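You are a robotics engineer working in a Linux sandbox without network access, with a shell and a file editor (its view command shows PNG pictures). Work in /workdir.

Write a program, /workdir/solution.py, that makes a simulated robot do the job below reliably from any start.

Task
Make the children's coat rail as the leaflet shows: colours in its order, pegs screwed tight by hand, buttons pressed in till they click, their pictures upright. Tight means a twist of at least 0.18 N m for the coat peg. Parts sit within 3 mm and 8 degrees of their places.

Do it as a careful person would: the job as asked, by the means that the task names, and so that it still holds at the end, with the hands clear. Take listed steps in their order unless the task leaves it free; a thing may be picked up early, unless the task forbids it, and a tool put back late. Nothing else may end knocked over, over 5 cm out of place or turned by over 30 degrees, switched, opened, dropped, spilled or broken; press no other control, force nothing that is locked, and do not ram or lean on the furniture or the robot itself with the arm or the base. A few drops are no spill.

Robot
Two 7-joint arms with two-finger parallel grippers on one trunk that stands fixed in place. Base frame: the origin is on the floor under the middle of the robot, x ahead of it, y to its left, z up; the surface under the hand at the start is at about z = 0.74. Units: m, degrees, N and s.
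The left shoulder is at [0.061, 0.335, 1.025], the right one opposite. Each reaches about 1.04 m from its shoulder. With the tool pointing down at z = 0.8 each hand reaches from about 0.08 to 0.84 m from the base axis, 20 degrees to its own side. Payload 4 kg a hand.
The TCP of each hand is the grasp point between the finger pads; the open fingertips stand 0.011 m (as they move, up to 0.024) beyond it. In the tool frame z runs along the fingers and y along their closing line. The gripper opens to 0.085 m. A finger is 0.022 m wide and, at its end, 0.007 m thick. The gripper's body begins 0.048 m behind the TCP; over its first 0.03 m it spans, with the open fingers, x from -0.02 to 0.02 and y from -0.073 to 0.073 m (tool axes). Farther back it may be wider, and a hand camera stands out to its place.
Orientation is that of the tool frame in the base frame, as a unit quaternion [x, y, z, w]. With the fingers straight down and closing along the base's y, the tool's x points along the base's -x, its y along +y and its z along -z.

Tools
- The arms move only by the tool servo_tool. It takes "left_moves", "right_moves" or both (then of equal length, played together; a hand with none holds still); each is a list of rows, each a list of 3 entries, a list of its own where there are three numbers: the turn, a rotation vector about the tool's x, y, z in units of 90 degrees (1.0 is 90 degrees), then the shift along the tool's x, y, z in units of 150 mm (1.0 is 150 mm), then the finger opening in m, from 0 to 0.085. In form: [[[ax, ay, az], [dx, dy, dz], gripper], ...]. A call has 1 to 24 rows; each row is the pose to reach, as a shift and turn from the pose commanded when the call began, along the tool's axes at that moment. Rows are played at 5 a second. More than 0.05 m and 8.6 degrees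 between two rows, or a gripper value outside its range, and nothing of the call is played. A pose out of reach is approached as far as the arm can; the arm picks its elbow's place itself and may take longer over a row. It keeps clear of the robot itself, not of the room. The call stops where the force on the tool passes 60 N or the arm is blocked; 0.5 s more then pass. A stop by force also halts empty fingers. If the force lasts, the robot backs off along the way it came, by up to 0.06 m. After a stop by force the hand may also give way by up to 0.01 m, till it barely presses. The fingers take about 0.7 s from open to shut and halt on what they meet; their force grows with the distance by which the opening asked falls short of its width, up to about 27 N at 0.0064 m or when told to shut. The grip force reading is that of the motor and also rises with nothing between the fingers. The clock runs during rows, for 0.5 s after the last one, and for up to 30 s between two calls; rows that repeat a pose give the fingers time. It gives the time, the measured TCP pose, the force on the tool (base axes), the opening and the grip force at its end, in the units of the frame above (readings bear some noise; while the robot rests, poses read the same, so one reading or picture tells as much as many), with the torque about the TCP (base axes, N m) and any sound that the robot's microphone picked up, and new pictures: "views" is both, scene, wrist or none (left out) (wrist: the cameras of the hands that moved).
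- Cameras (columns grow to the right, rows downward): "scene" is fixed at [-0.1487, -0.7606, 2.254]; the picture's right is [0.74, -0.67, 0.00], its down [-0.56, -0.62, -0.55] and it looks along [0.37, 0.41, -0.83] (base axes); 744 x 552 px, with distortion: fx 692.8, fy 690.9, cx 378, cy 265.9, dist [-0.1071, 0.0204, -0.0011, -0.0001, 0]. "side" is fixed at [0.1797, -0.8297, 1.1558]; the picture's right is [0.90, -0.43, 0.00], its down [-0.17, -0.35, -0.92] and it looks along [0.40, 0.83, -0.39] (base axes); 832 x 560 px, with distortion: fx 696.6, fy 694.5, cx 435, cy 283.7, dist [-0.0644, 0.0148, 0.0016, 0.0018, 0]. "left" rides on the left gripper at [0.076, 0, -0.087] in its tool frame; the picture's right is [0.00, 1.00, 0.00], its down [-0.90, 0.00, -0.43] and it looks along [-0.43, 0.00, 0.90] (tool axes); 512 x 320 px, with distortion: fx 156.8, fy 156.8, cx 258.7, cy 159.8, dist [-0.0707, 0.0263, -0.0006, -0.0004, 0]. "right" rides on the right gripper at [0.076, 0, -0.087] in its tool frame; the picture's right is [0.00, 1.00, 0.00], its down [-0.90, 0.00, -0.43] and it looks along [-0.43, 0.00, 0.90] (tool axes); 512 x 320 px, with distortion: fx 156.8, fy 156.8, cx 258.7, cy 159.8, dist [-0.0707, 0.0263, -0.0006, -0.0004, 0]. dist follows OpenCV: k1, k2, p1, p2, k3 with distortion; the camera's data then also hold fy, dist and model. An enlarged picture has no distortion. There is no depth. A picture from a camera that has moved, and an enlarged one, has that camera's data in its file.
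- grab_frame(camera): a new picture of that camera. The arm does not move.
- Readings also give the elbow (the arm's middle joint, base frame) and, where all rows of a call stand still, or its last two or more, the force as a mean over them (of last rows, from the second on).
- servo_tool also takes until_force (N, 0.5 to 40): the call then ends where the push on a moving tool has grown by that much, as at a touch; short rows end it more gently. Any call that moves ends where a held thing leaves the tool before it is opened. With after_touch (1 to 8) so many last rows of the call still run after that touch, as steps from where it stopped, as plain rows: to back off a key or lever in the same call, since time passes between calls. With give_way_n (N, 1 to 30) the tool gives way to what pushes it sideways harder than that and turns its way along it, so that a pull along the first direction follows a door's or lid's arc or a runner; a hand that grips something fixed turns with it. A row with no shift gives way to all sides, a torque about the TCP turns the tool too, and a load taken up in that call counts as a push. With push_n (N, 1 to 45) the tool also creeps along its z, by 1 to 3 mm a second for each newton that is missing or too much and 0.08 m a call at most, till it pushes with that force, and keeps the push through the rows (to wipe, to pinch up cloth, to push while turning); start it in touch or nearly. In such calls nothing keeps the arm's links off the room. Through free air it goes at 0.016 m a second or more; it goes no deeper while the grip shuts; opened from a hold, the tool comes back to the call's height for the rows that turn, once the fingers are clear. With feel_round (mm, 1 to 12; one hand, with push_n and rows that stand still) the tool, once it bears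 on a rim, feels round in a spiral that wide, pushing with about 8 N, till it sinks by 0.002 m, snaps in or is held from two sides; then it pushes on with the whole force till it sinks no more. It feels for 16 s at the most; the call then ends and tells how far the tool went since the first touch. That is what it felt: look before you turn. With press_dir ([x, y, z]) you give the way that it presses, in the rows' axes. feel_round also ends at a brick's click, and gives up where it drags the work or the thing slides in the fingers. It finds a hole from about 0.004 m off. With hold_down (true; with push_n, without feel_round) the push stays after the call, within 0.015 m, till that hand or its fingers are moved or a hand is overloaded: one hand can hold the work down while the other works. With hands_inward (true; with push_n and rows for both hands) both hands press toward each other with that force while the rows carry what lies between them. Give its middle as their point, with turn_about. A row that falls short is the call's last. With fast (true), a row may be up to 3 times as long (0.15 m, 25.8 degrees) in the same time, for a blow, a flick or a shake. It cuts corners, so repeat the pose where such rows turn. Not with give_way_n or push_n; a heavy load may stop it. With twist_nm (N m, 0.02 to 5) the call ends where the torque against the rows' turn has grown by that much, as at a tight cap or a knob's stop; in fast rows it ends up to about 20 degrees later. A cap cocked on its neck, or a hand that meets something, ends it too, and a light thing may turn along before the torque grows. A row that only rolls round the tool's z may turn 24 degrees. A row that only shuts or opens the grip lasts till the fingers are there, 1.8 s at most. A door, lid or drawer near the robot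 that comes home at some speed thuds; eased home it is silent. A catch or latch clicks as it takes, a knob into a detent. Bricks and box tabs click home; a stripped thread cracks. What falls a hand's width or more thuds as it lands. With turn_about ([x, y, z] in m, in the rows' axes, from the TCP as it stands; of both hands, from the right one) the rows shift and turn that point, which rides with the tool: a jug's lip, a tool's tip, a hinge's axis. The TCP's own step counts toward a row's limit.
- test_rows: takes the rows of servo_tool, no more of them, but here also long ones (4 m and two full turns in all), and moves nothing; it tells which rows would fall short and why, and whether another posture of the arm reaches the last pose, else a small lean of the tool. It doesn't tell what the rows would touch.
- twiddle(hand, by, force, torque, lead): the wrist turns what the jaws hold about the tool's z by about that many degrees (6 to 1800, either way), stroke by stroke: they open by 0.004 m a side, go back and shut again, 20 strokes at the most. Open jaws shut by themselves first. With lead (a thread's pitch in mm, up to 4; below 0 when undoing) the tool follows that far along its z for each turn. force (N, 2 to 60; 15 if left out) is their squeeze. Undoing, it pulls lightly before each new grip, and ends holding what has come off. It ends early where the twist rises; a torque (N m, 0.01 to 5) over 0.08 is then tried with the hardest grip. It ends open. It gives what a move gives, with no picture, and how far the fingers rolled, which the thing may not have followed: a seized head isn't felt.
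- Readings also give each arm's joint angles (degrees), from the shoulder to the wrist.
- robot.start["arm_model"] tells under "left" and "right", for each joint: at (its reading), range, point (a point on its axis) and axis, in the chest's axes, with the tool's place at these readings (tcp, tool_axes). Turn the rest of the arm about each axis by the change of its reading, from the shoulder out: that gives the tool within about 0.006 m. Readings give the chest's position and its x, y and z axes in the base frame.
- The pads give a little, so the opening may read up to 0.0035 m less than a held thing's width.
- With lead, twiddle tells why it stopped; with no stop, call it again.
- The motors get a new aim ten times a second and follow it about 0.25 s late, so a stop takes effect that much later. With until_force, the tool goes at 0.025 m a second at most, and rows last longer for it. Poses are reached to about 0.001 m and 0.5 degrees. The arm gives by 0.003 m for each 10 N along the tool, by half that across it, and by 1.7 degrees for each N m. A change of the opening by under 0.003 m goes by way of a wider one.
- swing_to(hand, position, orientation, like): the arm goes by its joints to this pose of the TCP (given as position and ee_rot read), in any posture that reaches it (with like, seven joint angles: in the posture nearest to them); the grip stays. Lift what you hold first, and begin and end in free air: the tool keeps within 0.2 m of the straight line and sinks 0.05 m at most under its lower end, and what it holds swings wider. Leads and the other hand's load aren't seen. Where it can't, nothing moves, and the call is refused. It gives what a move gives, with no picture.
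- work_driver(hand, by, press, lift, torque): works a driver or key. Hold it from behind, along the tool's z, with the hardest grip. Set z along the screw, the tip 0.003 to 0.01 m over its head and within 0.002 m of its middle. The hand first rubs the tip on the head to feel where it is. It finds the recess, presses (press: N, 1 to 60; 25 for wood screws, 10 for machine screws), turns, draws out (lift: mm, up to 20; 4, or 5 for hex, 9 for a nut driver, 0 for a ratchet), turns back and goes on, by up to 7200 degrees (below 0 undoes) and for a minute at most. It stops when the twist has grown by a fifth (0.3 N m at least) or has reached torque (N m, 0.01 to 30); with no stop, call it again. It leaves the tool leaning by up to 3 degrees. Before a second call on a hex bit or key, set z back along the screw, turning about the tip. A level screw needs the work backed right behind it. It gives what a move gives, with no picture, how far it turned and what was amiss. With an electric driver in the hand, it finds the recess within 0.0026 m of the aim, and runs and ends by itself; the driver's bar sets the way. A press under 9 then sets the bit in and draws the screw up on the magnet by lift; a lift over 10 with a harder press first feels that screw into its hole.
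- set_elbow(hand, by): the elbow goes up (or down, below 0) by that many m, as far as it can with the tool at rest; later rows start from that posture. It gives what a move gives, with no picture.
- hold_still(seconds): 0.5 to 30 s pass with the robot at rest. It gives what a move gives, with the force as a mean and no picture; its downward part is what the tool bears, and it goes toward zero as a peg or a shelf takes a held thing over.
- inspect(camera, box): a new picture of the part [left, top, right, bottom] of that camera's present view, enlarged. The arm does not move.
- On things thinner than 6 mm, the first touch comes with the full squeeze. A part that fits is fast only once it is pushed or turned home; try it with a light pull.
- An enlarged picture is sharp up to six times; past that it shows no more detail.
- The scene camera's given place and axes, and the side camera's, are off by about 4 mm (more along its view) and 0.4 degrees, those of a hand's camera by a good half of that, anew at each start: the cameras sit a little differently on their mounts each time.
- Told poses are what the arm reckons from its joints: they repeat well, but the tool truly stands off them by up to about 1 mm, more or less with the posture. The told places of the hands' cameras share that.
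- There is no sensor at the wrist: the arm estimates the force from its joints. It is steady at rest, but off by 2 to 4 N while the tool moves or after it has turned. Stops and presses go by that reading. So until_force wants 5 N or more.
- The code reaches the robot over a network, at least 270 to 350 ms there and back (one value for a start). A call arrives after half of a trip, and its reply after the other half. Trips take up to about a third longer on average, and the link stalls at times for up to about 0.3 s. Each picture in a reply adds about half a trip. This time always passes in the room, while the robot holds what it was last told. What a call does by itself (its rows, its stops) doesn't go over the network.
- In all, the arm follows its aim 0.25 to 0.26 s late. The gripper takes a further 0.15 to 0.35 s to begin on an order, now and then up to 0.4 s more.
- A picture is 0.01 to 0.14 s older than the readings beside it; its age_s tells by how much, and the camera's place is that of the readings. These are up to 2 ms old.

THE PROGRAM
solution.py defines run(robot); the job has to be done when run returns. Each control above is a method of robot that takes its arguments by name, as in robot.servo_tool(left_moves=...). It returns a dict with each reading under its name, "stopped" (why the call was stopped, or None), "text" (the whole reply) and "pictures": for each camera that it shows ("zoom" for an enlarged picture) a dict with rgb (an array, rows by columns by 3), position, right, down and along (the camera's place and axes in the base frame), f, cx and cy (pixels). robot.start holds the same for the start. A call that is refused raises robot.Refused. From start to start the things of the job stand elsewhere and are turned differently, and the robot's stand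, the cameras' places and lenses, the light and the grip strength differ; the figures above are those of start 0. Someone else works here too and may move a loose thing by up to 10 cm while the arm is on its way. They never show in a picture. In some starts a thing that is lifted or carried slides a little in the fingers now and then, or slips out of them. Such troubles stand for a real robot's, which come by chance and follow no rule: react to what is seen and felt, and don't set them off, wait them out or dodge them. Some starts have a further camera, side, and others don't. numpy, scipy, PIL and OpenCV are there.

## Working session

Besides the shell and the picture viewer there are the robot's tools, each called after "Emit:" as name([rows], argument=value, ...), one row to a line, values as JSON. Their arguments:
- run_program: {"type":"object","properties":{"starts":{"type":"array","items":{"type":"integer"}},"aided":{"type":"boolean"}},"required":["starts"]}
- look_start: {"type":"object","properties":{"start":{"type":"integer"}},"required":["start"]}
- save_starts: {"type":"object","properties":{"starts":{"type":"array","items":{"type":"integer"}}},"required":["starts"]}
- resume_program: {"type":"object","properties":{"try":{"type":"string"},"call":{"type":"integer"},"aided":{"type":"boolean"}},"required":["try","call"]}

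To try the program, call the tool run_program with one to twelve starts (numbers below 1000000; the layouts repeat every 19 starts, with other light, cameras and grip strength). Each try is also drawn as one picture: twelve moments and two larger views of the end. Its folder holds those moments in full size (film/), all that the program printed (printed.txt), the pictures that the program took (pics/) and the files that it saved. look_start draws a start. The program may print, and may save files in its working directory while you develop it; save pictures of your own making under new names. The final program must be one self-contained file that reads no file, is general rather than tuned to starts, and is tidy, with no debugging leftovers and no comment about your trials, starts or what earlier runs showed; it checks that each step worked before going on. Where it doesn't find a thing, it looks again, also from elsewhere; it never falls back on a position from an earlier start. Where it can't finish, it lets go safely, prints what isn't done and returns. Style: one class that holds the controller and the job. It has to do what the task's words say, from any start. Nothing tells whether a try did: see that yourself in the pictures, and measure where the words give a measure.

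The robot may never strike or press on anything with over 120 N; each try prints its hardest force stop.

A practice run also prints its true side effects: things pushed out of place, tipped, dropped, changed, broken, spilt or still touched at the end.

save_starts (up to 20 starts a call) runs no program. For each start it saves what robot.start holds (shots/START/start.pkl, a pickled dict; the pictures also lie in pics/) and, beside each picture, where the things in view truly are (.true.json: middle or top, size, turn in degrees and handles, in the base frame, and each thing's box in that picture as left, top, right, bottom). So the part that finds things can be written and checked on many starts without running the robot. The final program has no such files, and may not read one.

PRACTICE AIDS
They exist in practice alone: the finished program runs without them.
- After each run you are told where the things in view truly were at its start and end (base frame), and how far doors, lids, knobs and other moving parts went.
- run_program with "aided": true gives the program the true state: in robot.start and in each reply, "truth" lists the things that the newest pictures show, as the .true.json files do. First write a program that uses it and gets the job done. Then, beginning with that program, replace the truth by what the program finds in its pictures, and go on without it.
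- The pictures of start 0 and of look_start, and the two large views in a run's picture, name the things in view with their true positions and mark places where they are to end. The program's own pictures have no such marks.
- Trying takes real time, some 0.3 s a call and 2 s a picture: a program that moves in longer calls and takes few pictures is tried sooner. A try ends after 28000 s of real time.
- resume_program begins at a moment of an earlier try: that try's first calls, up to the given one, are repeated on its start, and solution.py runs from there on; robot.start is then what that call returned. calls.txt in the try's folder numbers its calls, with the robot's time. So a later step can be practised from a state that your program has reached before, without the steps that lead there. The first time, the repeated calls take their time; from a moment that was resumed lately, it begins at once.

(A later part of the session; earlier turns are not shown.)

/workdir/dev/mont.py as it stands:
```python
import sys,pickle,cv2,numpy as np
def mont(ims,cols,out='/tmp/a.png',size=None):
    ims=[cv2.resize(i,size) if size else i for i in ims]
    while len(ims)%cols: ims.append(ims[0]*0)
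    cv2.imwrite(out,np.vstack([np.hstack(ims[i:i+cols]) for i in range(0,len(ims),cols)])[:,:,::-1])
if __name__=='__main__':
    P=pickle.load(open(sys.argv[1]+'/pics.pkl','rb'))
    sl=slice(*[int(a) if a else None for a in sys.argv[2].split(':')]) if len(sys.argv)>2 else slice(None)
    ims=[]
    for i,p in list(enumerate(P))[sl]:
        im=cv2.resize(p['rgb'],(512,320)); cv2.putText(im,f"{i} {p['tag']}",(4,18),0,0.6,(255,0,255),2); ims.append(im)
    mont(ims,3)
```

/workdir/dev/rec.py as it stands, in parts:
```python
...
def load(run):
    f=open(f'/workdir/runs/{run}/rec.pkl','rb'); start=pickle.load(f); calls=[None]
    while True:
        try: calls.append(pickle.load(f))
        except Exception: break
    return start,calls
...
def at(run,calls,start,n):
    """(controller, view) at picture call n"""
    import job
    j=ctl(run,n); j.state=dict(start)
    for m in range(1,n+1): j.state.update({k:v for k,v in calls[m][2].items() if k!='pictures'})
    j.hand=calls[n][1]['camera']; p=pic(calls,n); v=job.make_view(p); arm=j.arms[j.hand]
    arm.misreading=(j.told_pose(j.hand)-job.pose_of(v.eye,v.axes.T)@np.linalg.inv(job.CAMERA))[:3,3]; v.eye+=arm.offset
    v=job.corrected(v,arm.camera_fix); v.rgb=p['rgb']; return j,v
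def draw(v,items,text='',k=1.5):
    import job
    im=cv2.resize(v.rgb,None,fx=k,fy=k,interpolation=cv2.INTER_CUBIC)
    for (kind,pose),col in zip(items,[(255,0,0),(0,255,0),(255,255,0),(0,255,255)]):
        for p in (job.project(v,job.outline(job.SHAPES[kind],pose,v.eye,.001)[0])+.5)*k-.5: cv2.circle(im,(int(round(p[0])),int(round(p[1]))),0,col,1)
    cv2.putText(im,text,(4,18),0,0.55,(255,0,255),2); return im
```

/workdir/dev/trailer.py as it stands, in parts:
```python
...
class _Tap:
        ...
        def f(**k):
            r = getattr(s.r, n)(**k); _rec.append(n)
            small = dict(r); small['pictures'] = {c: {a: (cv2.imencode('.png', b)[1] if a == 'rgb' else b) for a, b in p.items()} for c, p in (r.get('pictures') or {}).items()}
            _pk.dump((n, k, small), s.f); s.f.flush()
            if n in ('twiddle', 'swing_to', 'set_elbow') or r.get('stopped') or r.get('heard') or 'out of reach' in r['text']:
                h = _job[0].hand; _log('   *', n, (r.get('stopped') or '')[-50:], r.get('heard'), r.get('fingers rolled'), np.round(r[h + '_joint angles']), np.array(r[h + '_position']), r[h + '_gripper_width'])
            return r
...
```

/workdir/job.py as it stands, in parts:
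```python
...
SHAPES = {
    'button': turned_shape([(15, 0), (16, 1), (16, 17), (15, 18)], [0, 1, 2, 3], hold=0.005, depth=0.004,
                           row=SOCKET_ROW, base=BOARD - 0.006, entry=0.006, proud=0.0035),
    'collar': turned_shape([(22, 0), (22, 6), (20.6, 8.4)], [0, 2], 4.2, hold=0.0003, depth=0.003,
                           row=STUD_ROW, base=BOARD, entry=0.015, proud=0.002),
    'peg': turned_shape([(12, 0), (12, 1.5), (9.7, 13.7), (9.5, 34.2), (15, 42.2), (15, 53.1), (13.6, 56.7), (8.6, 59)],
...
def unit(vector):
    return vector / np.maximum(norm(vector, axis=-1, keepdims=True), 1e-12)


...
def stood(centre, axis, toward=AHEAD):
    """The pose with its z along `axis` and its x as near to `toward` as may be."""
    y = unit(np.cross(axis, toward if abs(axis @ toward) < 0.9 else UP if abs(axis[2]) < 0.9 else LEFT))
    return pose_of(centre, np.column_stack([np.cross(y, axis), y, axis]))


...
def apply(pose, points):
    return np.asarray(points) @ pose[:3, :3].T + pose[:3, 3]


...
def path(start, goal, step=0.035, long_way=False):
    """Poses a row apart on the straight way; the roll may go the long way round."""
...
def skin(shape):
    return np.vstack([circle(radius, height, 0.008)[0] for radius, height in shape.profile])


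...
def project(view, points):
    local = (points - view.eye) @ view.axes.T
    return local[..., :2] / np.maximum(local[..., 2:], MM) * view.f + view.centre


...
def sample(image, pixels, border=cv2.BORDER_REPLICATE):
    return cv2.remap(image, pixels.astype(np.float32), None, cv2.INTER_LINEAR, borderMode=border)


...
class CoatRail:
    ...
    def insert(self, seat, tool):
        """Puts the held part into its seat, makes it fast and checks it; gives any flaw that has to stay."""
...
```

```bash
cd /workdir && cat > dev/lg.sh <<'E'
#!/bin/bash
# dev/lg.sh RUN FROM TO : compact log between two call numbers
grep -v '  fit \|examine_dowel\|^      \[\| search \| study ' /workdir/runs/$1/log.txt | awk -v a=${2:-0} -v b=${3:-99999} '$1>=a && $1<=b' | sed -E 's/ +/ /g; s/z\[ ?-?0\. -?0\. 1\. ?\]/U/g; s/z\[ ?-?0\. -?0\. -1\. ?\]/D/g; s/ cpu0\.[0-9]//; s/\[[a-zA-Z]+ [a-z]+ <[^>]*>\??\] (->|\{|<)/. \1/; s/es on the row.s line, as far along as the tool got/touch/' | cut -c1-${W:-210}
E
chmod +x dev/lg.sh; dev/lg.sh 013_start2 129 400 | grep -v 'measure_grip\|close_in\|line_up\|set_elbow\|measure_seat'
```

```text
 130 139.8 examine left (button,collar) red [0.7195 0.3823 0.756 ] -> [red collar <[722. 384.3 754.2] U b-0.0>]
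 130 139.8 === MOUNT button 2
 130 139.8 plan_pick left . <[590.5 32. 769. ] U b0.1> -> {hand=right tool=<[ 603.6 -243.4 783.5] D b120.0> direct=True cost=0.4308}
 136 150.5 examine right (button) green [ 0.6036 -0.2434 0.759 ] . -> [green button <[ 603.1 -243.4 759. ] U b-9.0>]
 138 154.2 examine right (button) green [ 0.6031 -0.2434 0.759 ] . -> [green button <[ 602.8 -243.3 759. ] U b-9.0>]
 139 157.0 approach right <[ 602.8 -243.3 809.5] D b120.0> <[ 602.8 -243.3 783.5] D b120.0> -> False <[ 602.8 -244.3 783.6] D b119.9> (2.2000,-0.8000,-0.2000)
 150 172.0 approach right <[591.3 31.1 802.6] D b127.8> <[591.3 31.1 796.6] D b127.8> -> False <[591.6 31.3 796.3] D b128.2> (-0.6000,-1.0000,-0.8000)
 153 175.0 check_seated right . <[590.7 31.7 769. ] U b0.1> -> None
 156 178.4 * servo_tool touch snap None [31. 59. -9. 56. 8. 65. 89.] [0.5922 0.0339 0.8012] 0.0000
 156 181.3 approach right <[590.6 31.6 795.9] D b128.2> -> True <[590.5 31.6 802. ] D b128.2> (0.0000,-0.3000,2.2000)
 158 184.5 press right <[590.7 31.7 769. ] U b0.1> -> None snap
 159 184.5 check_seated right . <[590.7 31.7 769. ] U b0.1> -> None
 159 184.5 mount right button 2 -> None cpu1.3
 159 184.5 === MOUNT button 1
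 159 184.5 plan_pick right . <[590.4 120. 769. ] U b0.1> -> {hand=right tool=<[ 534.4 -236.2 783.5] D b120.0> direct=False cost=10.0667}
 165 187.8 examine right (button) yellow [ 0.5344 -0.2362 0.759 ] . -> [yellow button <[ 533. -236.3 759. ] U b147.0>]
 167 192.1 examine right (button) yellow [ 0.533 -0.2363 0.759 ] . -> [yellow button <[ 532.9 -236.6 759. ] U b148.0>]
 168 195.0 approach right <[ 532.9 -236.6 809.5] D b120.0> <[ 532.9 -236.6 783.5] D b120.0> -> False <[ 533.3 -236.6 783.4] z[ 0.01 0. -1. ] b119.8> (0.1000,1.1000,-2.2000)
 175 205.6 DROPPED <[442.9 -89.5 853.3] D b119.9>
 175 205.6 set_down RAISED servo_tool was refused: row 1 steps farther than a row can; 
 175 205.6 mount RAISED servo_tool was refused: row 1 steps farther than a row can; 
 179 209.6 examine right (button,collar) yellow [ 0.4208 -0.0877 0.756 ] -> [yellow button <[422. -87.9 749. ] U b154.0>]
 181 209.6 recover right -> None cpu1.1
 181 209.6 === MOUNT button 1
 181 209.6 plan_pick right . <[590.4 120. 769. ] U b0.1> -> {hand=left tool=<[422. -87.9 773.5] D b-45.0> direct=True cost=1.0261}
 185 219.7 examine left (button) yellow [ 0.422 -0.0879 0.749 ] . -> [yellow button <[421.3 -87.7 749. ] U b155.0>]
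 187 222.9 examine left (button) yellow [ 0.4213 -0.0877 0.749 ] . -> [yellow button <[421.2 -87.9 749. ] U b155.0>]
 188 225.7 approach left <[421.2 -87.9 799.5] D b-44.0> <[421.2 -87.9 773.5] D b-44.0> -> False <[421.6 -88.5 773.4] D b-44.0> (-0.7000,-1.0000,0.7000)
 199 240.3 * servo_tool snap None [ 4. 56. -35. 77. 34. 58. 155.] [0.5916 0.1232 0.7929] 0.0320
 199 243.2 approach left <[589.9 119.9 801.8] D b161.0> <[589.9 119.9 789.8] D b161.0> -> False <[589.8 119.6 793.1] D b160.9> (-2.3000,0.2000,5.0000)
 199 243.2 enter left . <[589.9 119.9 792.8] D b161.0> -> True <[589.8 119.6 793.1] D b160.9> snap
 202 246.7 check_seated left . <[590.1 119.9 769. ] U b0.1> -> None
 202 246.7 mount left button 1 -> None cpu1.3
 202 246.7 === MOUNT collar 2
 203 249.1 plan_pick left . <[538. 32. 770.2] U b0.1> -> {hand=right tool=<[417. 151.8 763.5] D b135.0> direct=True cost=0.0333}
 207 256.9 examine right (button,collar) green [0.4051 0.1527 0.756 ] -> [green collar <[416.7 149.7 744.2] U b-0.0>]
 208 256.9 examine right (collar) green [0.4167 0.1497 0.7442] . -> None
 211 259.9 examine right (button,collar) green [0.4076 0.1524 0.756 ] -> [green collar <[416.8 149.9 744.2] U b0.0>]
 212 259.9 mount RAISED it is not where it was
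 212 259.9 recover right -> None
 212 259.9 === MOUNT collar 2
 212 259.9 plan_pick right . <[538. 32. 770.2] U b0.1> -> {hand=left tool=<[416.8 149.9 763.5] D b-135.0> direct=True cost=0.0333}
 216 269.5 examine left (collar) green [0.4168 0.1499 0.7442] . -> [green collar <[416. 150.2 744.2] U b0.0>]
 218 272.4 examine left (collar) green [0.416 0.1502 0.7442] . -> None
 221 274.5 examine left (button,collar) green [0.368 0.1157 0.756 ] -> [green collar <[362.2 124.5 744.2] U b-0.1>]
 223 274.5 mount RAISED it is not where it was
 224 278.4 recover left -> None
 224 278.4 === MOUNT collar 2
 224 278.4 plan_pick left . <[538. 32. 770.2] U b0.1> -> {hand=right tool=<[362.2 124.5 763.5] D b135.0> direct=True cost=0.0333}
 229 286.0 examine right (collar) green [0.3622 0.1245 0.7442] . -> [green collar <[362.8 124.6 744.2] U b-0.1>]
 231 289.4 examine right (collar) green [0.3628 0.1246 0.7442] . -> None
 234 292.0 examine right (button,collar) green [0.3515 0.1297 0.756 ] -> [green collar <[362.9 124.3 744.2] U b0.0>]
 235 292.0 mount RAISED it is not where it was
 236 295.4 recover right -> None
 236 295.4 === MOUNT collar 2
 236 295.4 plan_pick right . <[538. 32. 770.2] U b0.1> -> {hand=left tool=<[362.9 124.3 763.5] D b-135.0> direct=True cost=0.0333}
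 240 302.4 examine left (collar) green [0.3629 0.1243 0.7442] . -> [green collar <[362.5 124.8 744.2] U b0.0>]
 242 305.1 examine left (collar) green [0.3625 0.1248 0.7442] . -> [green collar <[362.5 124.6 744.2] U b0.0>]
 243 308.1 approach left <[362.5 124.6 789.5] D b-135.0> <[362.5 124.6 763.5] D b-135.0> -> False <[362.2 124.8 763.9] z[-0. 0.01 -1. ] b-135.3> (-0.7000,-1.4000,1.5000)
 248 313.6 * servo_tool e tool; the commanded pose is now the measured one None None [ 22. 41. -13. 88. 11. 52. 107.] [0.5075 0.0716 0.8429] 0.0000
 250 319.6 DROPPED <[505.6 68.6 843.4] D b-145.8>
 250 319.6 mount RAISED servo_tool was refused: row 1 steps farther than a row can; 
 255 323.1 examine left (button,collar) green [0.4763 0.0782 0.756 ] -> [green collar <[478.2 79.8 754.2] U b-0.0>]
 255 323.1 recover left -> None cpu1.0
 255 323.1 === MOUNT peg 2
 255 323.1 plan_pick left . <[538. 32. 803.5] U b0.1> -> {hand=left tool=<[747.2 250.7 814.8] z[ 0.21 0. -0.98] b180.0> direct=False cost=11.7076}
 258 328.2 examine left (peg) None [0.7509 0.2507 0.7795] . -> [None peg <[750.7 250.9 779.5] U b-0.0>]
 260 331.2 examine left (peg) None [0.7507 0.2509 0.7795] . -> [None peg <[750.6 250.7 779.5] U b-0.0>]
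 261 334.3 approach left <[741.5 250.7 840.2] z[ 0.21 -0. -0.98] b-180.0> <[746.9 250.7 814.8] z[ 0.21 -0. -0.98] b-180.0> -> False <[747.3 250.4 813.7] z[ 0.21 0. -0.98] b179.8> (-0.9000,0.8000,0.1000)
 268 345.9 DROPPED <[481.4 87.9 885.9] z[ 0.17 0.09 -0.98] b-151.2>
 268 345.9 set_down RAISED servo_tool was refused: row 1 steps farther than a row can; 
 268 345.9 mount RAISED servo_tool was refused: row 1 steps farther than a row can; 
 271 347.9 examine left (peg) None [ 0.748 -0.266 0.7693] -> None
 273 347.9 examine left (peg) None [0.488 0.09 0.7795] -> [None peg <[484.2 89. 788.2] U b-0.0>?]
 274 347.9 examine left (peg) None [0.49 0.222 0.7953] -> None
 275 347.9 examine left (peg) None [0.56 0.256 0.7953] -> None
 275 347.9 recover left -> None cpu27.4
 275 347.9 === MOUNT peg 2
 275 347.9 plan_pick left . <[538. 32. 803.5] U b0.1> -> {hand=left tool=<[737. 164.6 814.8] z[ 0.21 0. -0.98] b180.0> direct=False cost=11.3772}
 278 378.7 examine left (peg) None [0.7406 0.1646 0.7795] . -> [None peg <[740.8 164.9 779.5] U b0.0>]
 280 381.4 examine left (peg) None [0.7408 0.1649 0.7795] . -> [None peg <[740.9 164.8 779.5] U b0.0>]
 281 384.3 approach left <[731.8 164.8 840.2] z[ 0.21 0. -0.98] b-180.0> <[737.2 164.8 814.8] z[ 0.21 0. -0.98] b-180.0> -> False <[737.5 164.7 814.4] z[ 0.2 -0. -0.98] b179.9> (0.0000,0.0000,0.3000)
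 289 399.3 approach left <[334.2 -4. 803.6] z[ 0.15 0.15 -0.98] b-135.0> -> False <[334.3 -4.7 805.5] z[ 0.14 0.14 -0.98] b-134.9> (-1.1000,1.4000,3.7000)
 291 402.3 set_down left -> None
 291 402.3 plan_pick left . <[538. 32. 803.5] U b0.1> -> {hand=left tool=<[337. -2.1 805.1] z[-0.01 -0.01 -1. ] b-135.0> direct=True cost=0.0534}
 294 404.3 examine left (peg) None [ 0.3367 -0.0023 0.7694] . -> [None peg <[336.5 -2.7 769.5] U b45.3>]
 296 407.1 examine left (peg) None [ 0.3365 -0.0027 0.7695] . -> [None peg <[336.4 -2.9 769.5] U b45.3>]
 297 410.0 approach left <[336.4 -2.9 831.2] D b-135.0> <[336.4 -2.9 805.2] D b-135.0> -> False <[335.9 -2. 804.8] D b-135.1> (1.5000,-0.6000,-0.1000)
 308 421.3 * servo_tool touch None None [27. 45. -8. 77. 7. 58. 99.] [0.5398 0.0352 0.8438] 0.0299
 308 424.3 approach left <[538.3 31.9 849.9] D b-135.0> <[538.3 31.9 836.9] D b-135.0> -> True <[538. 31.9 844.8] D b-135.1> (0.9000,0.1000,0.3000)
 308 424.3 enter left . <[538.3 31.9 839.9] D b-135.0> -> True <[538. 31.9 844.8] D b-135.1>
 309 424.3 * twiddle None 810.0000 [ 8. 55. -48. 76. 40. 67. 165.] [0.5395 0.0349 0.8419] 0.0444
 310 485.8 * twiddle he twist at the wrist rose to the torque asked for None 630.0000 [ 22. 47. -17. 77. 13. 58. 44.] [0.5393 0.0354 0.8398] 0.0449
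 310 551.1 screw left -> True
 313 554.0 check_seated left . <[538.3 32. 803.5] U b0.1> -> None
 314 558.5 approach left <[537.5 32.1 840.8] z[-0.01 -0.01 -1. ] b-85.1> -> False <[536.6 32.1 840.7] z[-0.01 -0.01 -1. ] b-85.1> (-0.7000,-1.1000,1.0000)
 315 558.5 * twiddle None -790.0000 [ 53. 50. 42. 79. -35. 65. -170.] [0.5398 0.0352 0.8438] 0.0449
 316 624.6 * twiddle it has come off its thread and is still held None -720.0000 [ 53. 49. 42. 79. -34. 64. -171.] [0.5401 0.0353 0.852 ] 0.0299
 316 697.2 unscrew left . <[537.5 32.1 840.8] z[-0.01 -0.01 -1. ] b-85.1> -> True
 316 697.2 mount RAISED test flaw
 322 714.0 approach left <[336.6 0. 806.5] D b-135.1> -> False <[336.3 0.4 808.1] D b-135.1> (0.0000,0.8000,4.8000)
 324 717.2 set_down left -> None
 324 717.2 recover left -> None
 324 717.2 === MOUNT peg 2
 326 719.2 examine left (peg) None [0.4842 0.089 0.7882] . -> [None peg <[484.4 89.3 788.1] z[-0.01 -0. 1. ] b-0.0>]
 327 721.5 plan_pick left . <[538. 32. 803.5] U b0.1> -> {hand=left tool=<[484.2 89.1 823.8] z[ 0.01 0. -1. ] b-135.0> direct=True cost=0.0484}
 330 723.8 examine left (peg) None [0.4844 0.0893 0.7881] . -> [None peg <[484. 89.1 788.5] U b0.0>]
 332 726.8 examine left (peg) None [0.484 0.0891 0.7885] . -> [None peg <[484. 89. 788.1] U b0.0>]
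 333 729.8 approach left <[483.9 88.8 849.8] D b-135.0> <[484. 88.9 823.8] D b-135.0> -> False <[484. 89.8 823.8] D b-134.8> (-2.0000,-0.8000,-0.3000)
 344 740.4 * servo_tool touch None None [ 25. 46. -13. 77. 11. 58. 96.] [0.5402 0.0352 0.8442] 0.0297
 344 743.3 approach left <[537.8 31.9 850.3] D b-135.0> <[537.8 31.9 837.3] D b-135.0> -> True <[538.7 31.8 845. ] D b-135.0> (1.0000,-1.3000,0.6000)
 344 743.3 enter left . <[537.8 31.9 840.3] D b-135.0> -> True <[538.7 31.8 845. ] D b-135.0>
 345 743.3 * twiddle None 810.0000 [ 8. 54. -48. 77. 41. 66. 165.] [0.5397 0.0353 0.8423] 0.0444
 346 804.5 * twiddle he twist at the wrist rose to the torque asked for None 605.0000 [ 22. 46. -16. 78. 13. 57. 41.] [0.5395 0.0354 0.8405] 0.0444
 346 871.0 screw left -> True
 349 873.9 check_seated left . <[537.9 32. 803.5] U b0.1> -> None
 349 873.9 mount left peg 2 -> None cpu1.8
 349 873.9 recover left -> None
```

```bash
cd /workdir && awk '$1>=206 && $1<=243' runs/013_start2/log.txt | grep 'fit' | cut -c1-150; python3 dev/rec.py 013_start2 207 208 216 229 231 242
```

```text
 207   256.9    fit 2 0.8460 collar <[417.  149.4 742.9] z[-0.02  0.02  1.  ] b0.0>
 208   256.9    fit 1 0.8580 collar <[417.  149.4 743. ] z[-0.02  0.02  1.  ] b0.0>
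 211   259.9    fit 2 0.8385 collar <[417.2 149.5 742.6] z[-0.04  0.03  1.  ] b0.0>
 216   269.5    fit 1 0.7856 collar <[416.5 150.7 742.5] z[-0.03 -0.03  1.  ] b0.0>
 218   272.4    fit 1 0.0829 collar <[428.3 158.  743.3] z[-0.49 -0.15  0.86] b-15.2>
 218   272.4    fit 37 0.1150 collar <[424.  164.1 755.5] z[-0.02 -0.32  0.95] b2.7>
 221   274.5    fit 2 0.6578 collar <[362.3 124.6 741.6] z[-0.03 -0.03  1.  ] b-0.1>
 229   286.0    fit 1 0.8542 collar <[363.1 124.3 742.8] z[-0.02  0.02  1.  ] b-0.1>
 231   289.4    fit 1 0.8859 collar <[363.  124.1 743.9] z[-0.01  0.01  1.  ] b-0.1>
 234   292.0    fit 2 0.8827 collar <[363.1 124.1 743.5] z[-0.01  0.02  1.  ] b0.0>
 240   302.4    fit 1 0.7846 collar <[363.2 125.3 742.2] z[-0.03 -0.02  1.  ] b-0.0>
 242   305.1    fit 1 0.8405 collar <[362.9 124.9 743.3] z[-0.02 -0.02  1.  ] b-0.0>
```

View /tmp/a.png

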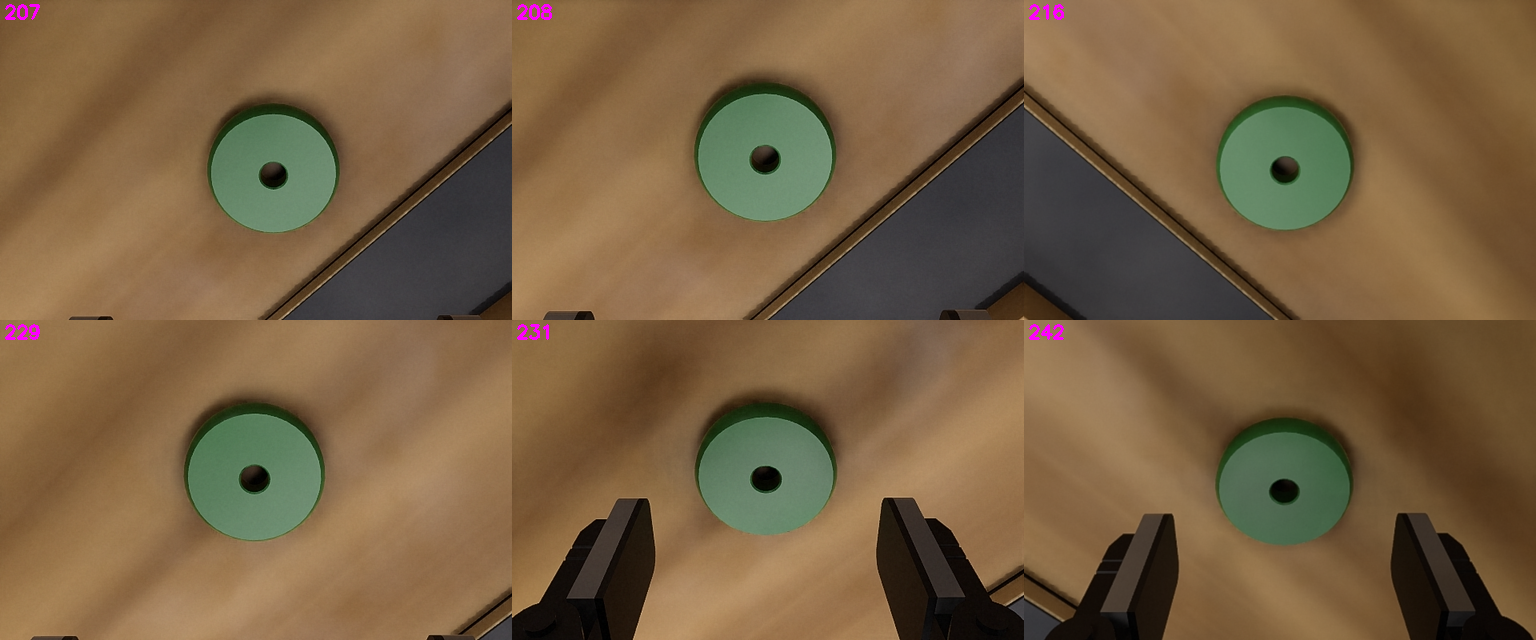

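```bash
cd /workdir && cat > dev/t_col.py <<'E'
import sys,re,collections; sys.path.insert(0,'dev')
from rec import *; from job import *; import job
out=collections.defaultdict(list)
for run in sys.argv[1:]:
    s,c=load(run); best=None
    for l in open(f'runs/{run}/log.txt'):
        w=l.split()
        if len(w)>5 and w[2]=='fit':
            m=re.findall(r'<\[([^\]]*)\] z\[([^\]]*)\]',l)[0]; f=(float(w[4]),w[5],stood(np.array(m[0].split(),float)/1000,unit(np.array(m[1].split(),float))),int(w[0]))
            if not best or best[3]!=f[3] or f[0]>best[0]: best=f
        elif len(w)>5 and w[2]=='examine' and best and best[0]>.5 and 'RAISED' not in l:
            j,v=at(run,c,s,best[3]); px=project(v,apply(best[2],.85*skin(SHAPES[best[1]])))
            hsv=cv2.cvtColor(sample(cv2.GaussianBlur(v.rgb.astype(np.float32),(0,0),.7),px[None])/255,cv2.COLOR_RGB2HSV)[0]; h=(hsv[:,0]+20)%360-20
            share=sample(v.colours.get(w[5],v.wood),px[None]).mean()
            out[w[5],best[1]].append((*np.percentile(h,[25,50,75]),*np.percentile(hsv[:,1],[25,50]),share))
            if share<.65: print(run,best[3],w[5],best[1],round(best[0],2),np.round(out[w[5],best[1]][-1],2),'None' if '-> None' in l else '')
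for k,v in sorted(out.items()): v=np.array(v); print(k,len(v),v.min(0).round(2),v.max(0).round(2))
E
python3 dev/t_col.py 011_start{0,4,9,16} 013_start{2,7,9} 010_start{0,4,9}
```

```text
011_start9 111 yellow collar 0.52 [ 45.89  47.58 128.42   0.1    0.81   0.58] 
011_start16 300 purple button 0.78 [282.04 282.76 283.83   0.46   0.48   0.64] 
013_start2 207 green collar 0.85 [123.57 124.36 124.98   0.22   0.24   0.52] 
013_start2 208 green collar 0.86 [123.77 124.4  124.97   0.22   0.24   0.46] None
013_start2 211 green collar 0.84 [123.97 124.51 125.     0.23   0.25   0.6 ] 
013_start2 229 green collar 0.85 [123.6  124.19 124.97   0.23   0.27   0.6 ] 
013_start2 231 green collar 0.89 [123.07 123.84 124.56   0.22   0.23   0.34] None
013_start2 234 green collar 0.88 [123.41 124.57 125.23   0.22   0.25   0.52] 
013_start7 121 blue collar 0.65 [219.8  222.61 224.58   0.18   0.22   0.24] None
013_start9 114 yellow collar 0.5 [ 46.85  47.95 224.49   0.06   0.8    0.52] 
013_start9 231 green collar 0.86 [135.57 136.95 138.18   0.23   0.24   0.6 ] Traceback (most recent call last):
  File "/workdir/dev/t_col.py", line 9, in <module>
    m=re.findall(r'<\[([^\]]*)\] z\[([^\]]*)\]',l)[0]; f=(float(w[4]),w[5],stood(np.array(m[0].split(),float)/1000,unit(np.array(m[1].split(),float))),int(w[0]))
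                                                          ~~~~~^^^^^^
ValueError: could not convert string to float: '(0.8982,button,<['
```

```bash
cd /workdir && for r in 013_start9 013_start7; do dev/lg.sh $r 124 400 | grep 'MOUNT\|RAISED\|DROPPED\|plan_pick\|enter\|twiddle\|press\|examine left (peg)\|examine right (peg)\|recover\|commanded' | cut -c1-190; done
```

```text
 127 148.9 === MOUNT button 2
 127 148.9 plan_pick left . <[592.5 36.1 769. ] U b0.2> -> {hand=right tool=<[ 595.3 -248.9 783.5] D b135.0> direct=True cost=0.4845}
 154 195.9 press right <[592.8 35.7 769. ] U b0.2> -> None snap
 155 195.9 === MOUNT button 1
 155 195.9 plan_pick right . <[592.2 124.1 769. ] U b0.2> -> {hand=right tool=<[ 473.4 -257.6 783.5] D b135.0> direct=False cost=10.0333}
 171 217.7 DROPPED <[ 405.6 -147.8 853.1] z[ 0.01 -0. -1. ] b135.3>
 171 217.7 set_down RAISED servo_tool was refused: row 1 steps farther than a row can; 
 171 217.7 mount RAISED servo_tool was refused: row 1 steps farther than a row can; 
 179 222.1 recover right -> None cpu1.1
 179 222.1 === MOUNT button 1
 179 222.1 plan_pick right . <[592.2 124.1 769. ] U b0.2> -> {hand=left tool=<[ 406.4 -143.7 773.5] D b180.0> direct=True cost=0.5945}
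 198 256.5 enter left . <[592.2 123.9 792.7] D b-90.4> -> True <[592.6 124. 793.3] D b-90.3> snap
 201 259.7 === MOUNT collar 2
 201 259.7 plan_pick left . <[540. 35.9 770.2] U b0.2> -> {hand=right tool=<[414.5 42.6 763.5] D b135.0> direct=True cost=0.0333}
 215 285.6 DROPPED <[533.8 26.2 844.1] D b147.4>
 215 285.6 mount RAISED servo_tool was refused: row 1 steps farther than a row can; 
 221 289.2 recover right -> None cpu1.1
 221 289.2 === MOUNT collar 2
 225 301.8 plan_pick left . <[540. 35.9 770.2] U b0.2> -> {hand=left tool=<[528. 15.1 797.3] z[ 0.21 0.44 -0.87] b-133.0> direct=True cost=0.9850}
 243 328.0 enter left . <[539.8 35.4 790.8] D b-150.0> -> True <[539.9 35.8 790.9] D b-150.0>
 246 331.5 === MOUNT peg 2
 246 331.5 plan_pick left . <[540. 35.9 803.5] U b0.2> -> {hand=left tool=<[656.1 237.1 815.2] D b-135.0> direct=True cost=0.0333}
 249 334.8 examine left (peg) None [0.594 0.208 0.7955] -> [None peg <[592.9 209.7 797.5] z[ 0.08 -0.22 0.97] b0.4>?]
 253 334.8 examine left (peg) None [0.6561 0.2371 0.7795] . -> [None peg <[655.4 237.4 779.5] U b-0.0>]
 255 340.3 examine left (peg) None [0.6554 0.2374 0.7795] . -> [None peg <[655.4 237.4 779.5] U b-0.0>]
 263 354.6 DROPPED <[591.3 116.2 885.3] D b-135.0>
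 263 354.6 mount RAISED servo_tool was refused: row 1 steps farther than a row can; 
 267 356.8 examine left (peg) None [0.538 0.096 0.7801] -> [None peg <[537.7 96.7 780.3] z[-0.6 -0.8 0.08] b-36.4>?]
 268 356.8 examine left (peg) None [0.772 0.138 0.7541] -> None
 269 356.8 examine left (peg) None [0.756 0.208 0.7693] -> None
 270 356.8 recover left -> None cpu22.8
 270 356.8 === MOUNT peg 2
 272 382.6 examine left (peg) None [0.5929 0.2097 0.7975] . -> None
 275 384.8 mount RAISED it is not where it was
 275 384.8 recover left -> None
 275 384.8 === MOUNT peg 2
 277 388.3 examine left (peg) None [0.5377 0.0967 0.7803] . -> [None peg <[537.4 97.1 780.3] z[-0.6 -0.8 0.08] b-36.5>]
 277 388.3 plan_pick left . <[540. 35.9 803.5] U b0.2> -> {hand=left tool=<[520. 81. 798.] z[ 0.37 0.1 -0.92] b-120.9> direct=False cost=14.8839}
 280 391.8 examine left (peg) None [0.5374 0.0971 0.7803] . -> [None peg <[537.8 97.2 780.4] z[-0.6 -0.8 0.08] b-36.6>]
 282 395.4 examine left (peg) None [0.5378 0.0972 0.7804] . -> [None peg <[537.4 96.4 780.4] z[-0.6 -0.8 0.08] b-36.7>]
 294 418.9 plan_pick left . <[540. 35.9 803.5] U b0.2> -> {hand=left tool=<[387.9 -0.1 805.3] z[-0.01 -0. -1. ] b-135.0> direct=True cost=0.0507}
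 297 422.7 examine left (peg) None [ 0.3876 -0.0001 0.7696] . -> [None peg <[388.7 0.8 769.5] U b-41.6>]
 299 425.8 examine left (peg) None [0.3887 0.0008 0.7695] . -> [None peg <[388.6 0.5 769.5] U b-41.6>]
 311 443.4 enter left . <[540.6 36.1 840.3] D b-135.0> -> True <[540.8 36.8 845.2] z[ 0.01 0.01 -1. ] b-135.3>
 312 443.4 * twiddle None 810.0000 [ 8. 54. -47. 77. 40. 66. 166.] [0.5399 0.0356 0.8426] 0.0445
 313 504.8 * twiddle he twist at the wrist rose to the torque asked for None 630.0000 [ 22. 47. -18. 78. 16. 58. 50.] [0.5394 0.034 0.8413] 0.0445
 318 578.6 * twiddle None -790.0000 [ 54. 50. 42. 80. -34. 63. -164.] [0.5387 0.0351 0.8453] 0.0445
 319 644.4 * twiddle it has come off its thread and is still held None -720.0000 [ 54. 49. 41. 78. -32. 64. -166.] [0.5385 0.0356 0.8527] 0.0293
 319 717.1 mount RAISED test flaw
 327 736.7 recover left -> None
 327 736.7 === MOUNT peg 2
 328 738.6 plan_pick left . <[540. 35.9 803.5] U b0.2> -> {hand=left tool=<[659.9 106.4 815.2] D b-135.0> direct=True cost=0.4147}
 334 742.6 examine left (peg) None [0.6599 0.1064 0.7795] . -> [None peg <[659.4 103.5 779.5] U b-0.0>]
 336 747.3 examine left (peg) None [0.6594 0.1035 0.7795] . -> [None peg <[659.4 103.2 779.5] U b-0.0>]
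 350 768.2 enter left . <[539.7 36.3 840.1] D b-135.0> -> True <[540. 36.4 845.1] D b-135.0>
 351 768.2 * twiddle None 810.0000 [ 9. 54. -47. 77. 41. 66. 165.] [0.5394 0.0356 0.8421] 0.0445
 352 829.2 * twiddle he twist at the wrist rose to the torque asked for None 630.0000 [ 22. 46. -18. 78. 16. 58. 49.] [0.5392 0.0352 0.8416] 0.0445
 355 899.2 recover left -> None
 125 151.1 examine left (peg) None [0.752 0.216 0.7695] -> [None peg <[744.7 219. 779.5] U b0.0>]
 127 151.1 === MOUNT button 2
 127 151.1 plan_pick left . <[590.5 36.1 769. ] U b0.2> -> {hand=right tool=<[ 591.9 -249. 783.5] D b135.0> direct=True cost=0.4442}
 154 195.6 press right <[590.6 35.7 769. ] U b0.2> -> None snap
 155 195.6 === MOUNT button 1
 155 195.6 plan_pick right . <[590.2 124.1 769. ] U b0.2> -> {hand=right tool=<[ 516.8 -249.4 783.5] D b135.0> direct=False cost=10.0333}
 171 218.4 DROPPED <[ 429.9 -162.5 853.3] D b135.0>
 171 218.4 set_down RAISED servo_tool was refused: row 1 steps farther than a row can; 
 171 218.4 mount RAISED servo_tool was refused: row 1 steps farther than a row can; 
 176 222.4 recover right -> None cpu1.0
 176 222.4 === MOUNT button 1
 176 222.4 plan_pick right . <[590.2 124.1 769. ] U b0.2> -> {hand=left tool=<[ 429.6 -161.7 773.5] D b-150.0> direct=True cost=0.1413}
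 196 257.9 enter left . <[590.3 123.9 793.4] D b-126.8> -> True <[590.4 123.9 793.5] D b-126.8> snap
 199 261.5 === MOUNT collar 2
 200 263.4 plan_pick left . <[538. 35.9 770.2] U b0.2> -> {hand=right tool=<[408.3 46.6 763.5] D b135.0> direct=True cost=0.0333}
 214 287.9 DROPPED <[530.8 27.1 843.9] D b146.9>
 214 287.9 mount RAISED servo_tool was refused: row 1 steps farther than a row can; 
 220 291.4 recover right -> None cpu1.4
 220 291.4 === MOUNT collar 2
 224 305.1 plan_pick left . <[538. 35.9 770.2] U b0.2> -> {hand=left tool=<[521.4 18. 797.2] z[ 0.33 0.36 -0.87] b-132.5> direct=True cost=0.9914}
 242 331.4 enter left . <[537.9 35.5 791. ] D b-150.0> -> True <[538.8 35.4 790.8] D b-149.7>
 245 335.0 === MOUNT peg 2
 245 335.0 plan_pick left . <[538. 35.9 803.5] U b0.2> -> {hand=left tool=<[741.1 219. 814.8] z[ 0.21 -0. -0.98] b180.0> direct=False cost=11.2938}
 248 338.5 examine left (peg) None [0.7447 0.219 0.7795] . -> [None peg <[744.7 219.2 779.5] U b0.0>]
 250 341.6 examine left (peg) None [0.7447 0.2192 0.7795] . -> [None peg <[744.7 218.8 779.5] U b0.0>]
 258 357.1 DROPPED <[520.1 82.9 884.6] z[ 0.17 0.09 -0.98] b-152.4>
 258 357.1 set_down RAISED servo_tool was refused: row 1 steps farther than a row can; 
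 258 357.1 mount RAISED servo_tool was refused: row 1 steps farther than a row can; 
 262 359.1 examine left (peg) None [0.522 0.084 0.7955] -> [None peg <[522.5 83.6 795.5] U b-0.0>]
 263 359.1 examine left (peg) None [0.498 0.224 0.7953] -> None
 263 359.1 recover left -> None cpu26.3
 263 359.1 === MOUNT peg 2
 263 359.1 plan_pick left . <[538. 35.9 803.5] U b0.2> -> {hand=left tool=<[522.5 83.6 831.2] D b-135.0> direct=True cost=0.0333}
 266 388.3 examine left (peg) None [0.5225 0.0836 0.7955] . -> [None peg <[522.3 83.5 795.5] U b-0.0>]
 268 391.6 examine left (peg) None [0.5223 0.0835 0.7955] . -> [None peg <[522.1 83.3 795.5] U b-0.0>]
 280 408.7 enter left . <[538.1 35.8 840.1] D b-135.0> -> True <[538.5 36.5 845. ] D b-135.1>
 281 408.7 * twiddle None 810.0000 [ 8. 54. -47. 77. 41. 65. 165.] [0.5394 0.0355 0.8418] 0.0444
 282 470.2 * twiddle he twist at the wrist rose to the torque asked for None 644.0000 [ 20. 47. -22. 78. 19. 58. 61.] [0.5395 0.0368 0.8405] 0.0444
 287 545.2 * twiddle None -810.0000 [ 54. 50. 43. 79. -35. 65. -170.] [0.5392 0.036 0.8443] 0.0444
 288 612.2 * twiddle it has come off its thread and is still held None -720.0000 [ 52. 49. 41. 78. -34. 66. -171.] [0.5398 0.0358 0.8521] 0.0296
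 288 684.9 mount RAISED test flaw
 296 704.9 recover left -> None
 296 704.9 === MOUNT peg 2
 297 706.8 plan_pick left . <[538. 35.9 803.5] U b0.2> -> {hand=left tool=<[655.1 80. 815.2] D b-135.0> direct=True cost=0.5094}
 300 709.9 examine left (peg) None [0.656 0.01 0.7795] -> [None peg <[663.8 7.3 779.5] U b-0.0>]
 302 709.9 examine left (peg) None [0.6551 0.08 0.7795] . -> [None peg <[654.5 79.5 779.5] U b-0.0>]
 304 714.1 examine left (peg) None [0.6545 0.0795 0.7795] . -> [None peg <[654.4 78.8 779.5] U b-0.0>]
 316 731.9 enter left . <[537.8 36.2 838.7] D b-135.0> -> True <[537.7 35.9 843.7] D b-135.3>
 317 731.9 * twiddle None 810.0000 [ 8. 54. -47. 77. 41. 66. 165.] [0.5387 0.0359 0.8401] 0.0444
 318 792.7 * twiddle he twist at the wrist rose to the torque asked for None 644.0000 [ 20. 47. -21. 78. 18. 58. 59.] [0.5388 0.0356 0.8399] 0.0444
 321 862.9 recover left -> None
```

```bash
cd /workdir && python3 dev/t_col.py 011_start{0,4,9,16} 013_start{2,7,9} | grep '^('; grep '^ 249' runs/013_start9/log.txt | cut -c1-170; for r in 011_start{0,4,9,16} 013_start{2,7,9}; do awk '/ fit /{if($1!=n){b=0;n=$1} if($5>b)b=$5} / examine /&&/\(peg\)/{printf "%s%.2f ", (/-> None/?"x":""), b}' runs/$r/log.txt; echo; done; python3 - <<'E'
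import sys; sys.path.insert(0,'dev')
from rec import *; from job import *
ims=[]
for run,n,it in (('013_start9',249,[('peg',stood(np.array([.5929,.2097,.7975]),unit(np.array([.08,-.22,.97]))))]),('013_start7',121,[]),('013_start9',114,[]),('013_start9',231,[])):
    s,c=load(run); j,v=at(run,c,s,n); ims.append(draw(v,it,str(n),1.3))
mont(ims,2)
E
```

```text
('None', 'peg') 119 [25.78 27.69 29.08  0.35  0.41  0.97] [34.7  35.6  36.04  0.66  0.73  1.  ]
('blue', 'button') 15 [215.02 215.34 216.47   0.52   0.6    0.84] [217.45 218.07 220.68   0.77   0.79   1.  ]
('blue', 'collar') 21 [214.71 215.07 216.25   0.18   0.22   0.24] [220.78 222.61 224.58   0.73   0.75   1.  ]
('green', 'button') 21 [117.8  118.45 118.77   0.45   0.46   0.88] [132.06 132.98 133.71   0.57   0.61   0.97]
('green', 'collar') 40 [115.91 117.1  118.63   0.22   0.23   0.34] [144.01 146.53 149.72   0.57   0.59   1.  ]
('purple', 'button') 25 [263.9  265.49 266.15   0.33   0.47   0.64] [283.13 292.65 296.18   0.54   0.64   1.  ]
('purple', 'collar') 25 [264.46 264.88 265.76   0.32   0.33   1.  ] [275.14 275.49 276.22   0.64   0.65   1.  ]
('red', 'button') 25 [1.9  2.73 3.29 0.28 0.67 0.72] [ 4.61  5.39 15.93  0.83  0.84  0.97]
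('red', 'collar') 15 [-0.21  0.44  0.88  0.43  0.44  0.98] [4.55 4.76 5.   0.84 0.85 1.  ]
('yellow', 'button') 35 [36.7  42.07 42.4   0.68  0.69  0.69] [47.14 49.19 49.44  0.86  0.87  1.  ]
('yellow', 'collar') 13 [42.1  42.87 42.98  0.06  0.73  0.52] [ 47.75  48.23 224.49   0.86   0.87   1.  ]
 249   334.8    fit 1 0.8731 peg <[591.6 213.8 769.5] z[ 0.08 -0.22  0.97] b0.4>
 249   334.8    fit 49 0.8731 peg <[591.6 213.8 769.5] z[ 0.08 -0.22  0.97] b0.4>
 249   334.8 examine left (peg) None [0.594  0.208  0.7955] -> [None peg <[592.9 209.7 797.5] z[ 0.08 -0.22  0.97] b0.4>?] cpu0.3
0.74 0.58 0.76 0.70 x0.21 x0.22 x0.20 x0.45 x0.43 0.66 x0.37 0.75 0.70 0.80 0.65 0.76 0.71 0.80 0.77 0.65 0.61 0.74 0.61 0.79 0.72 
0.77 x0.23 x0.22 0.78 0.78 x0.47 x0.47 x0.24 x0.22 0.72 0.75 0.83 0.78 0.83 0.71 0.77 0.69 0.86 0.77 0.81 0.78 0.69 0.70 0.82 0.72 0.78 0.67 
0.76 0.68 0.76 x0.29 x0.22 0.69 0.74 
0.76 0.77 x0.20 x0.22 0.75 x0.22 x0.22 x0.20 0.75 x0.34 x0.32 x0.43 x0.40 x0.41 x0.44 x0.42 x0.32 0.70 x0.33 x0.36 x0.32 0.71 0.69 0.84 0.73 0.64 0.54 0.68 0.59 0.64 x0.46 0.65 0.70 x0.32 x0.24 0.71 0.66 0.83 0.68 0.77 0.77 0.65 0.60 0.70 0.71 0.76 0.68 0.83 0.72 
0.64 x0.21 x0.21 x0.24 x0.23 0.83 0.94 x0.22 x0.21 x0.37 x0.42 x0.43 0.83 0.88 0.84 0.85 x0.22 0.76 x0.23 x0.18 0.85 0.83 0.91 0.85 0.78 0.83 0.85 
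0.74 0.83 0.88 x0.21 0.78 0.88 0.85 0.84 0.80 x0.26 0.85 0.85 0.87 0.92 0.89 
0.79 0.85 0.89 0.82 x0.30 x0.20 0.88 0.87 0.91 0.87 0.86 x0.27 x0.33 x0.30 0.76 0.79 0.77 0.88 0.82 0.88 0.86 
```

View /tmp/a.png

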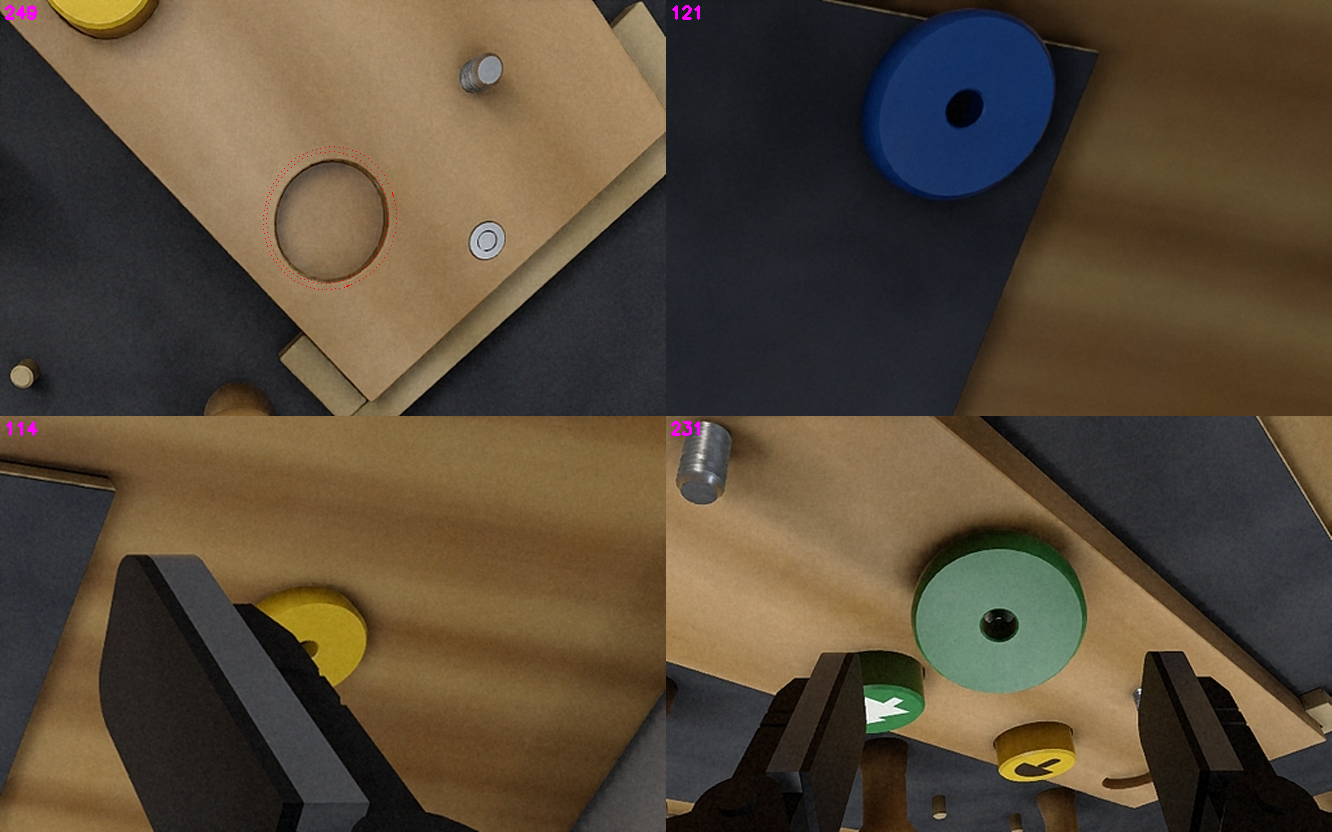

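```bash
cd /workdir && awk '$1>=112 && $1<=127' runs/013_start7/log.txt | grep -v dowel | cut -c1-170
```

```text
 115   140.0    fit 2 0.8149 collar <[474.6 404.7 754.2] z[-0.02  0.    1.  ] b0.0>
 115   140.0 examine left (button,collar) blue [0.4751 0.4027 0.756 ] -> [blue collar <[474.5 404.8 754.2] z[-0. -0.  1.] b0.0>] cpu0.1
 119   145.2    fit 2 0.8364 collar <[676.  288.4 753.9] z[-0.01  0.    1.  ] b0.0>
 119   145.2 examine left (button,collar) red [0.6624 0.2857 0.756 ] -> [red collar <[675.7 288.4 754.2] z[-0.  0.  1.] b0.0>] cpu0.1
 121   145.2    fit 2 0.1673 button <[509.9 410.4 758.7] z[-0.17  0.01  0.98] b0.1>
 121   145.2    fit 74 0.6544 collar <[507.4 419.4 769.7] z[-0.    0.86  0.5 ] b0.1>
 121   145.2 examine left (button,collar) blue [0.5013 0.4215 0.756 ] -> None cpu0.3
 122   145.2    fit 2 0.1607 button <[471.6 361.4 756.5] z[-0.01 -0.01  1.  ] b0.0>
 122   145.2    fit 74 0.4534 collar <[460.6 342.2 773. ] z[-1.   -0.    0.03] b0.3>
 122   145.2 examine left (button,collar) blue [0.4672 0.3609 0.756 ] -> None cpu0.3
 125   151.1    fit 1 0.8825 peg <[745.6 218.6 778.3] z[-0.01  0.    1.  ] b0.0>
 125   151.1 examine left (peg) None [0.752  0.216  0.7695] -> [None peg <[744.7 219.  779.5] z[-0.  0.  1.] b0.0>] cpu0.1
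 127   151.1    fit 2 0.7941 collar <[755.6 477.8 743.4] z[ 0. -0.  1.] b0.0>
 127   151.1 examine left (button,collar) purple [0.7464 0.4664 0.756 ] -> [purple collar <[755.1 477.2 744.2] z[0. 0. 1.] b0.0>] cpu0.1
 127   151.1 search left  -> None 
 127   151.1 === MOUNT button 2
 127   151.1 search left  -> None  cpu0.0
 127   151.1 study left [green button <[ 591.9 -249.   759. ] z[-0.  0.  1.] b10.0>] -> None cpu0.0
 127   151.1 plan_pick left [green button <[ 591.9 -249.   759. ] z[-0.  0.  1.] b10.0>] <[590.5  36.1 769. ] z[0. 0. 1.] b0.2> -> {hand=right tool=<[ 591.9 -249.   783.5
```

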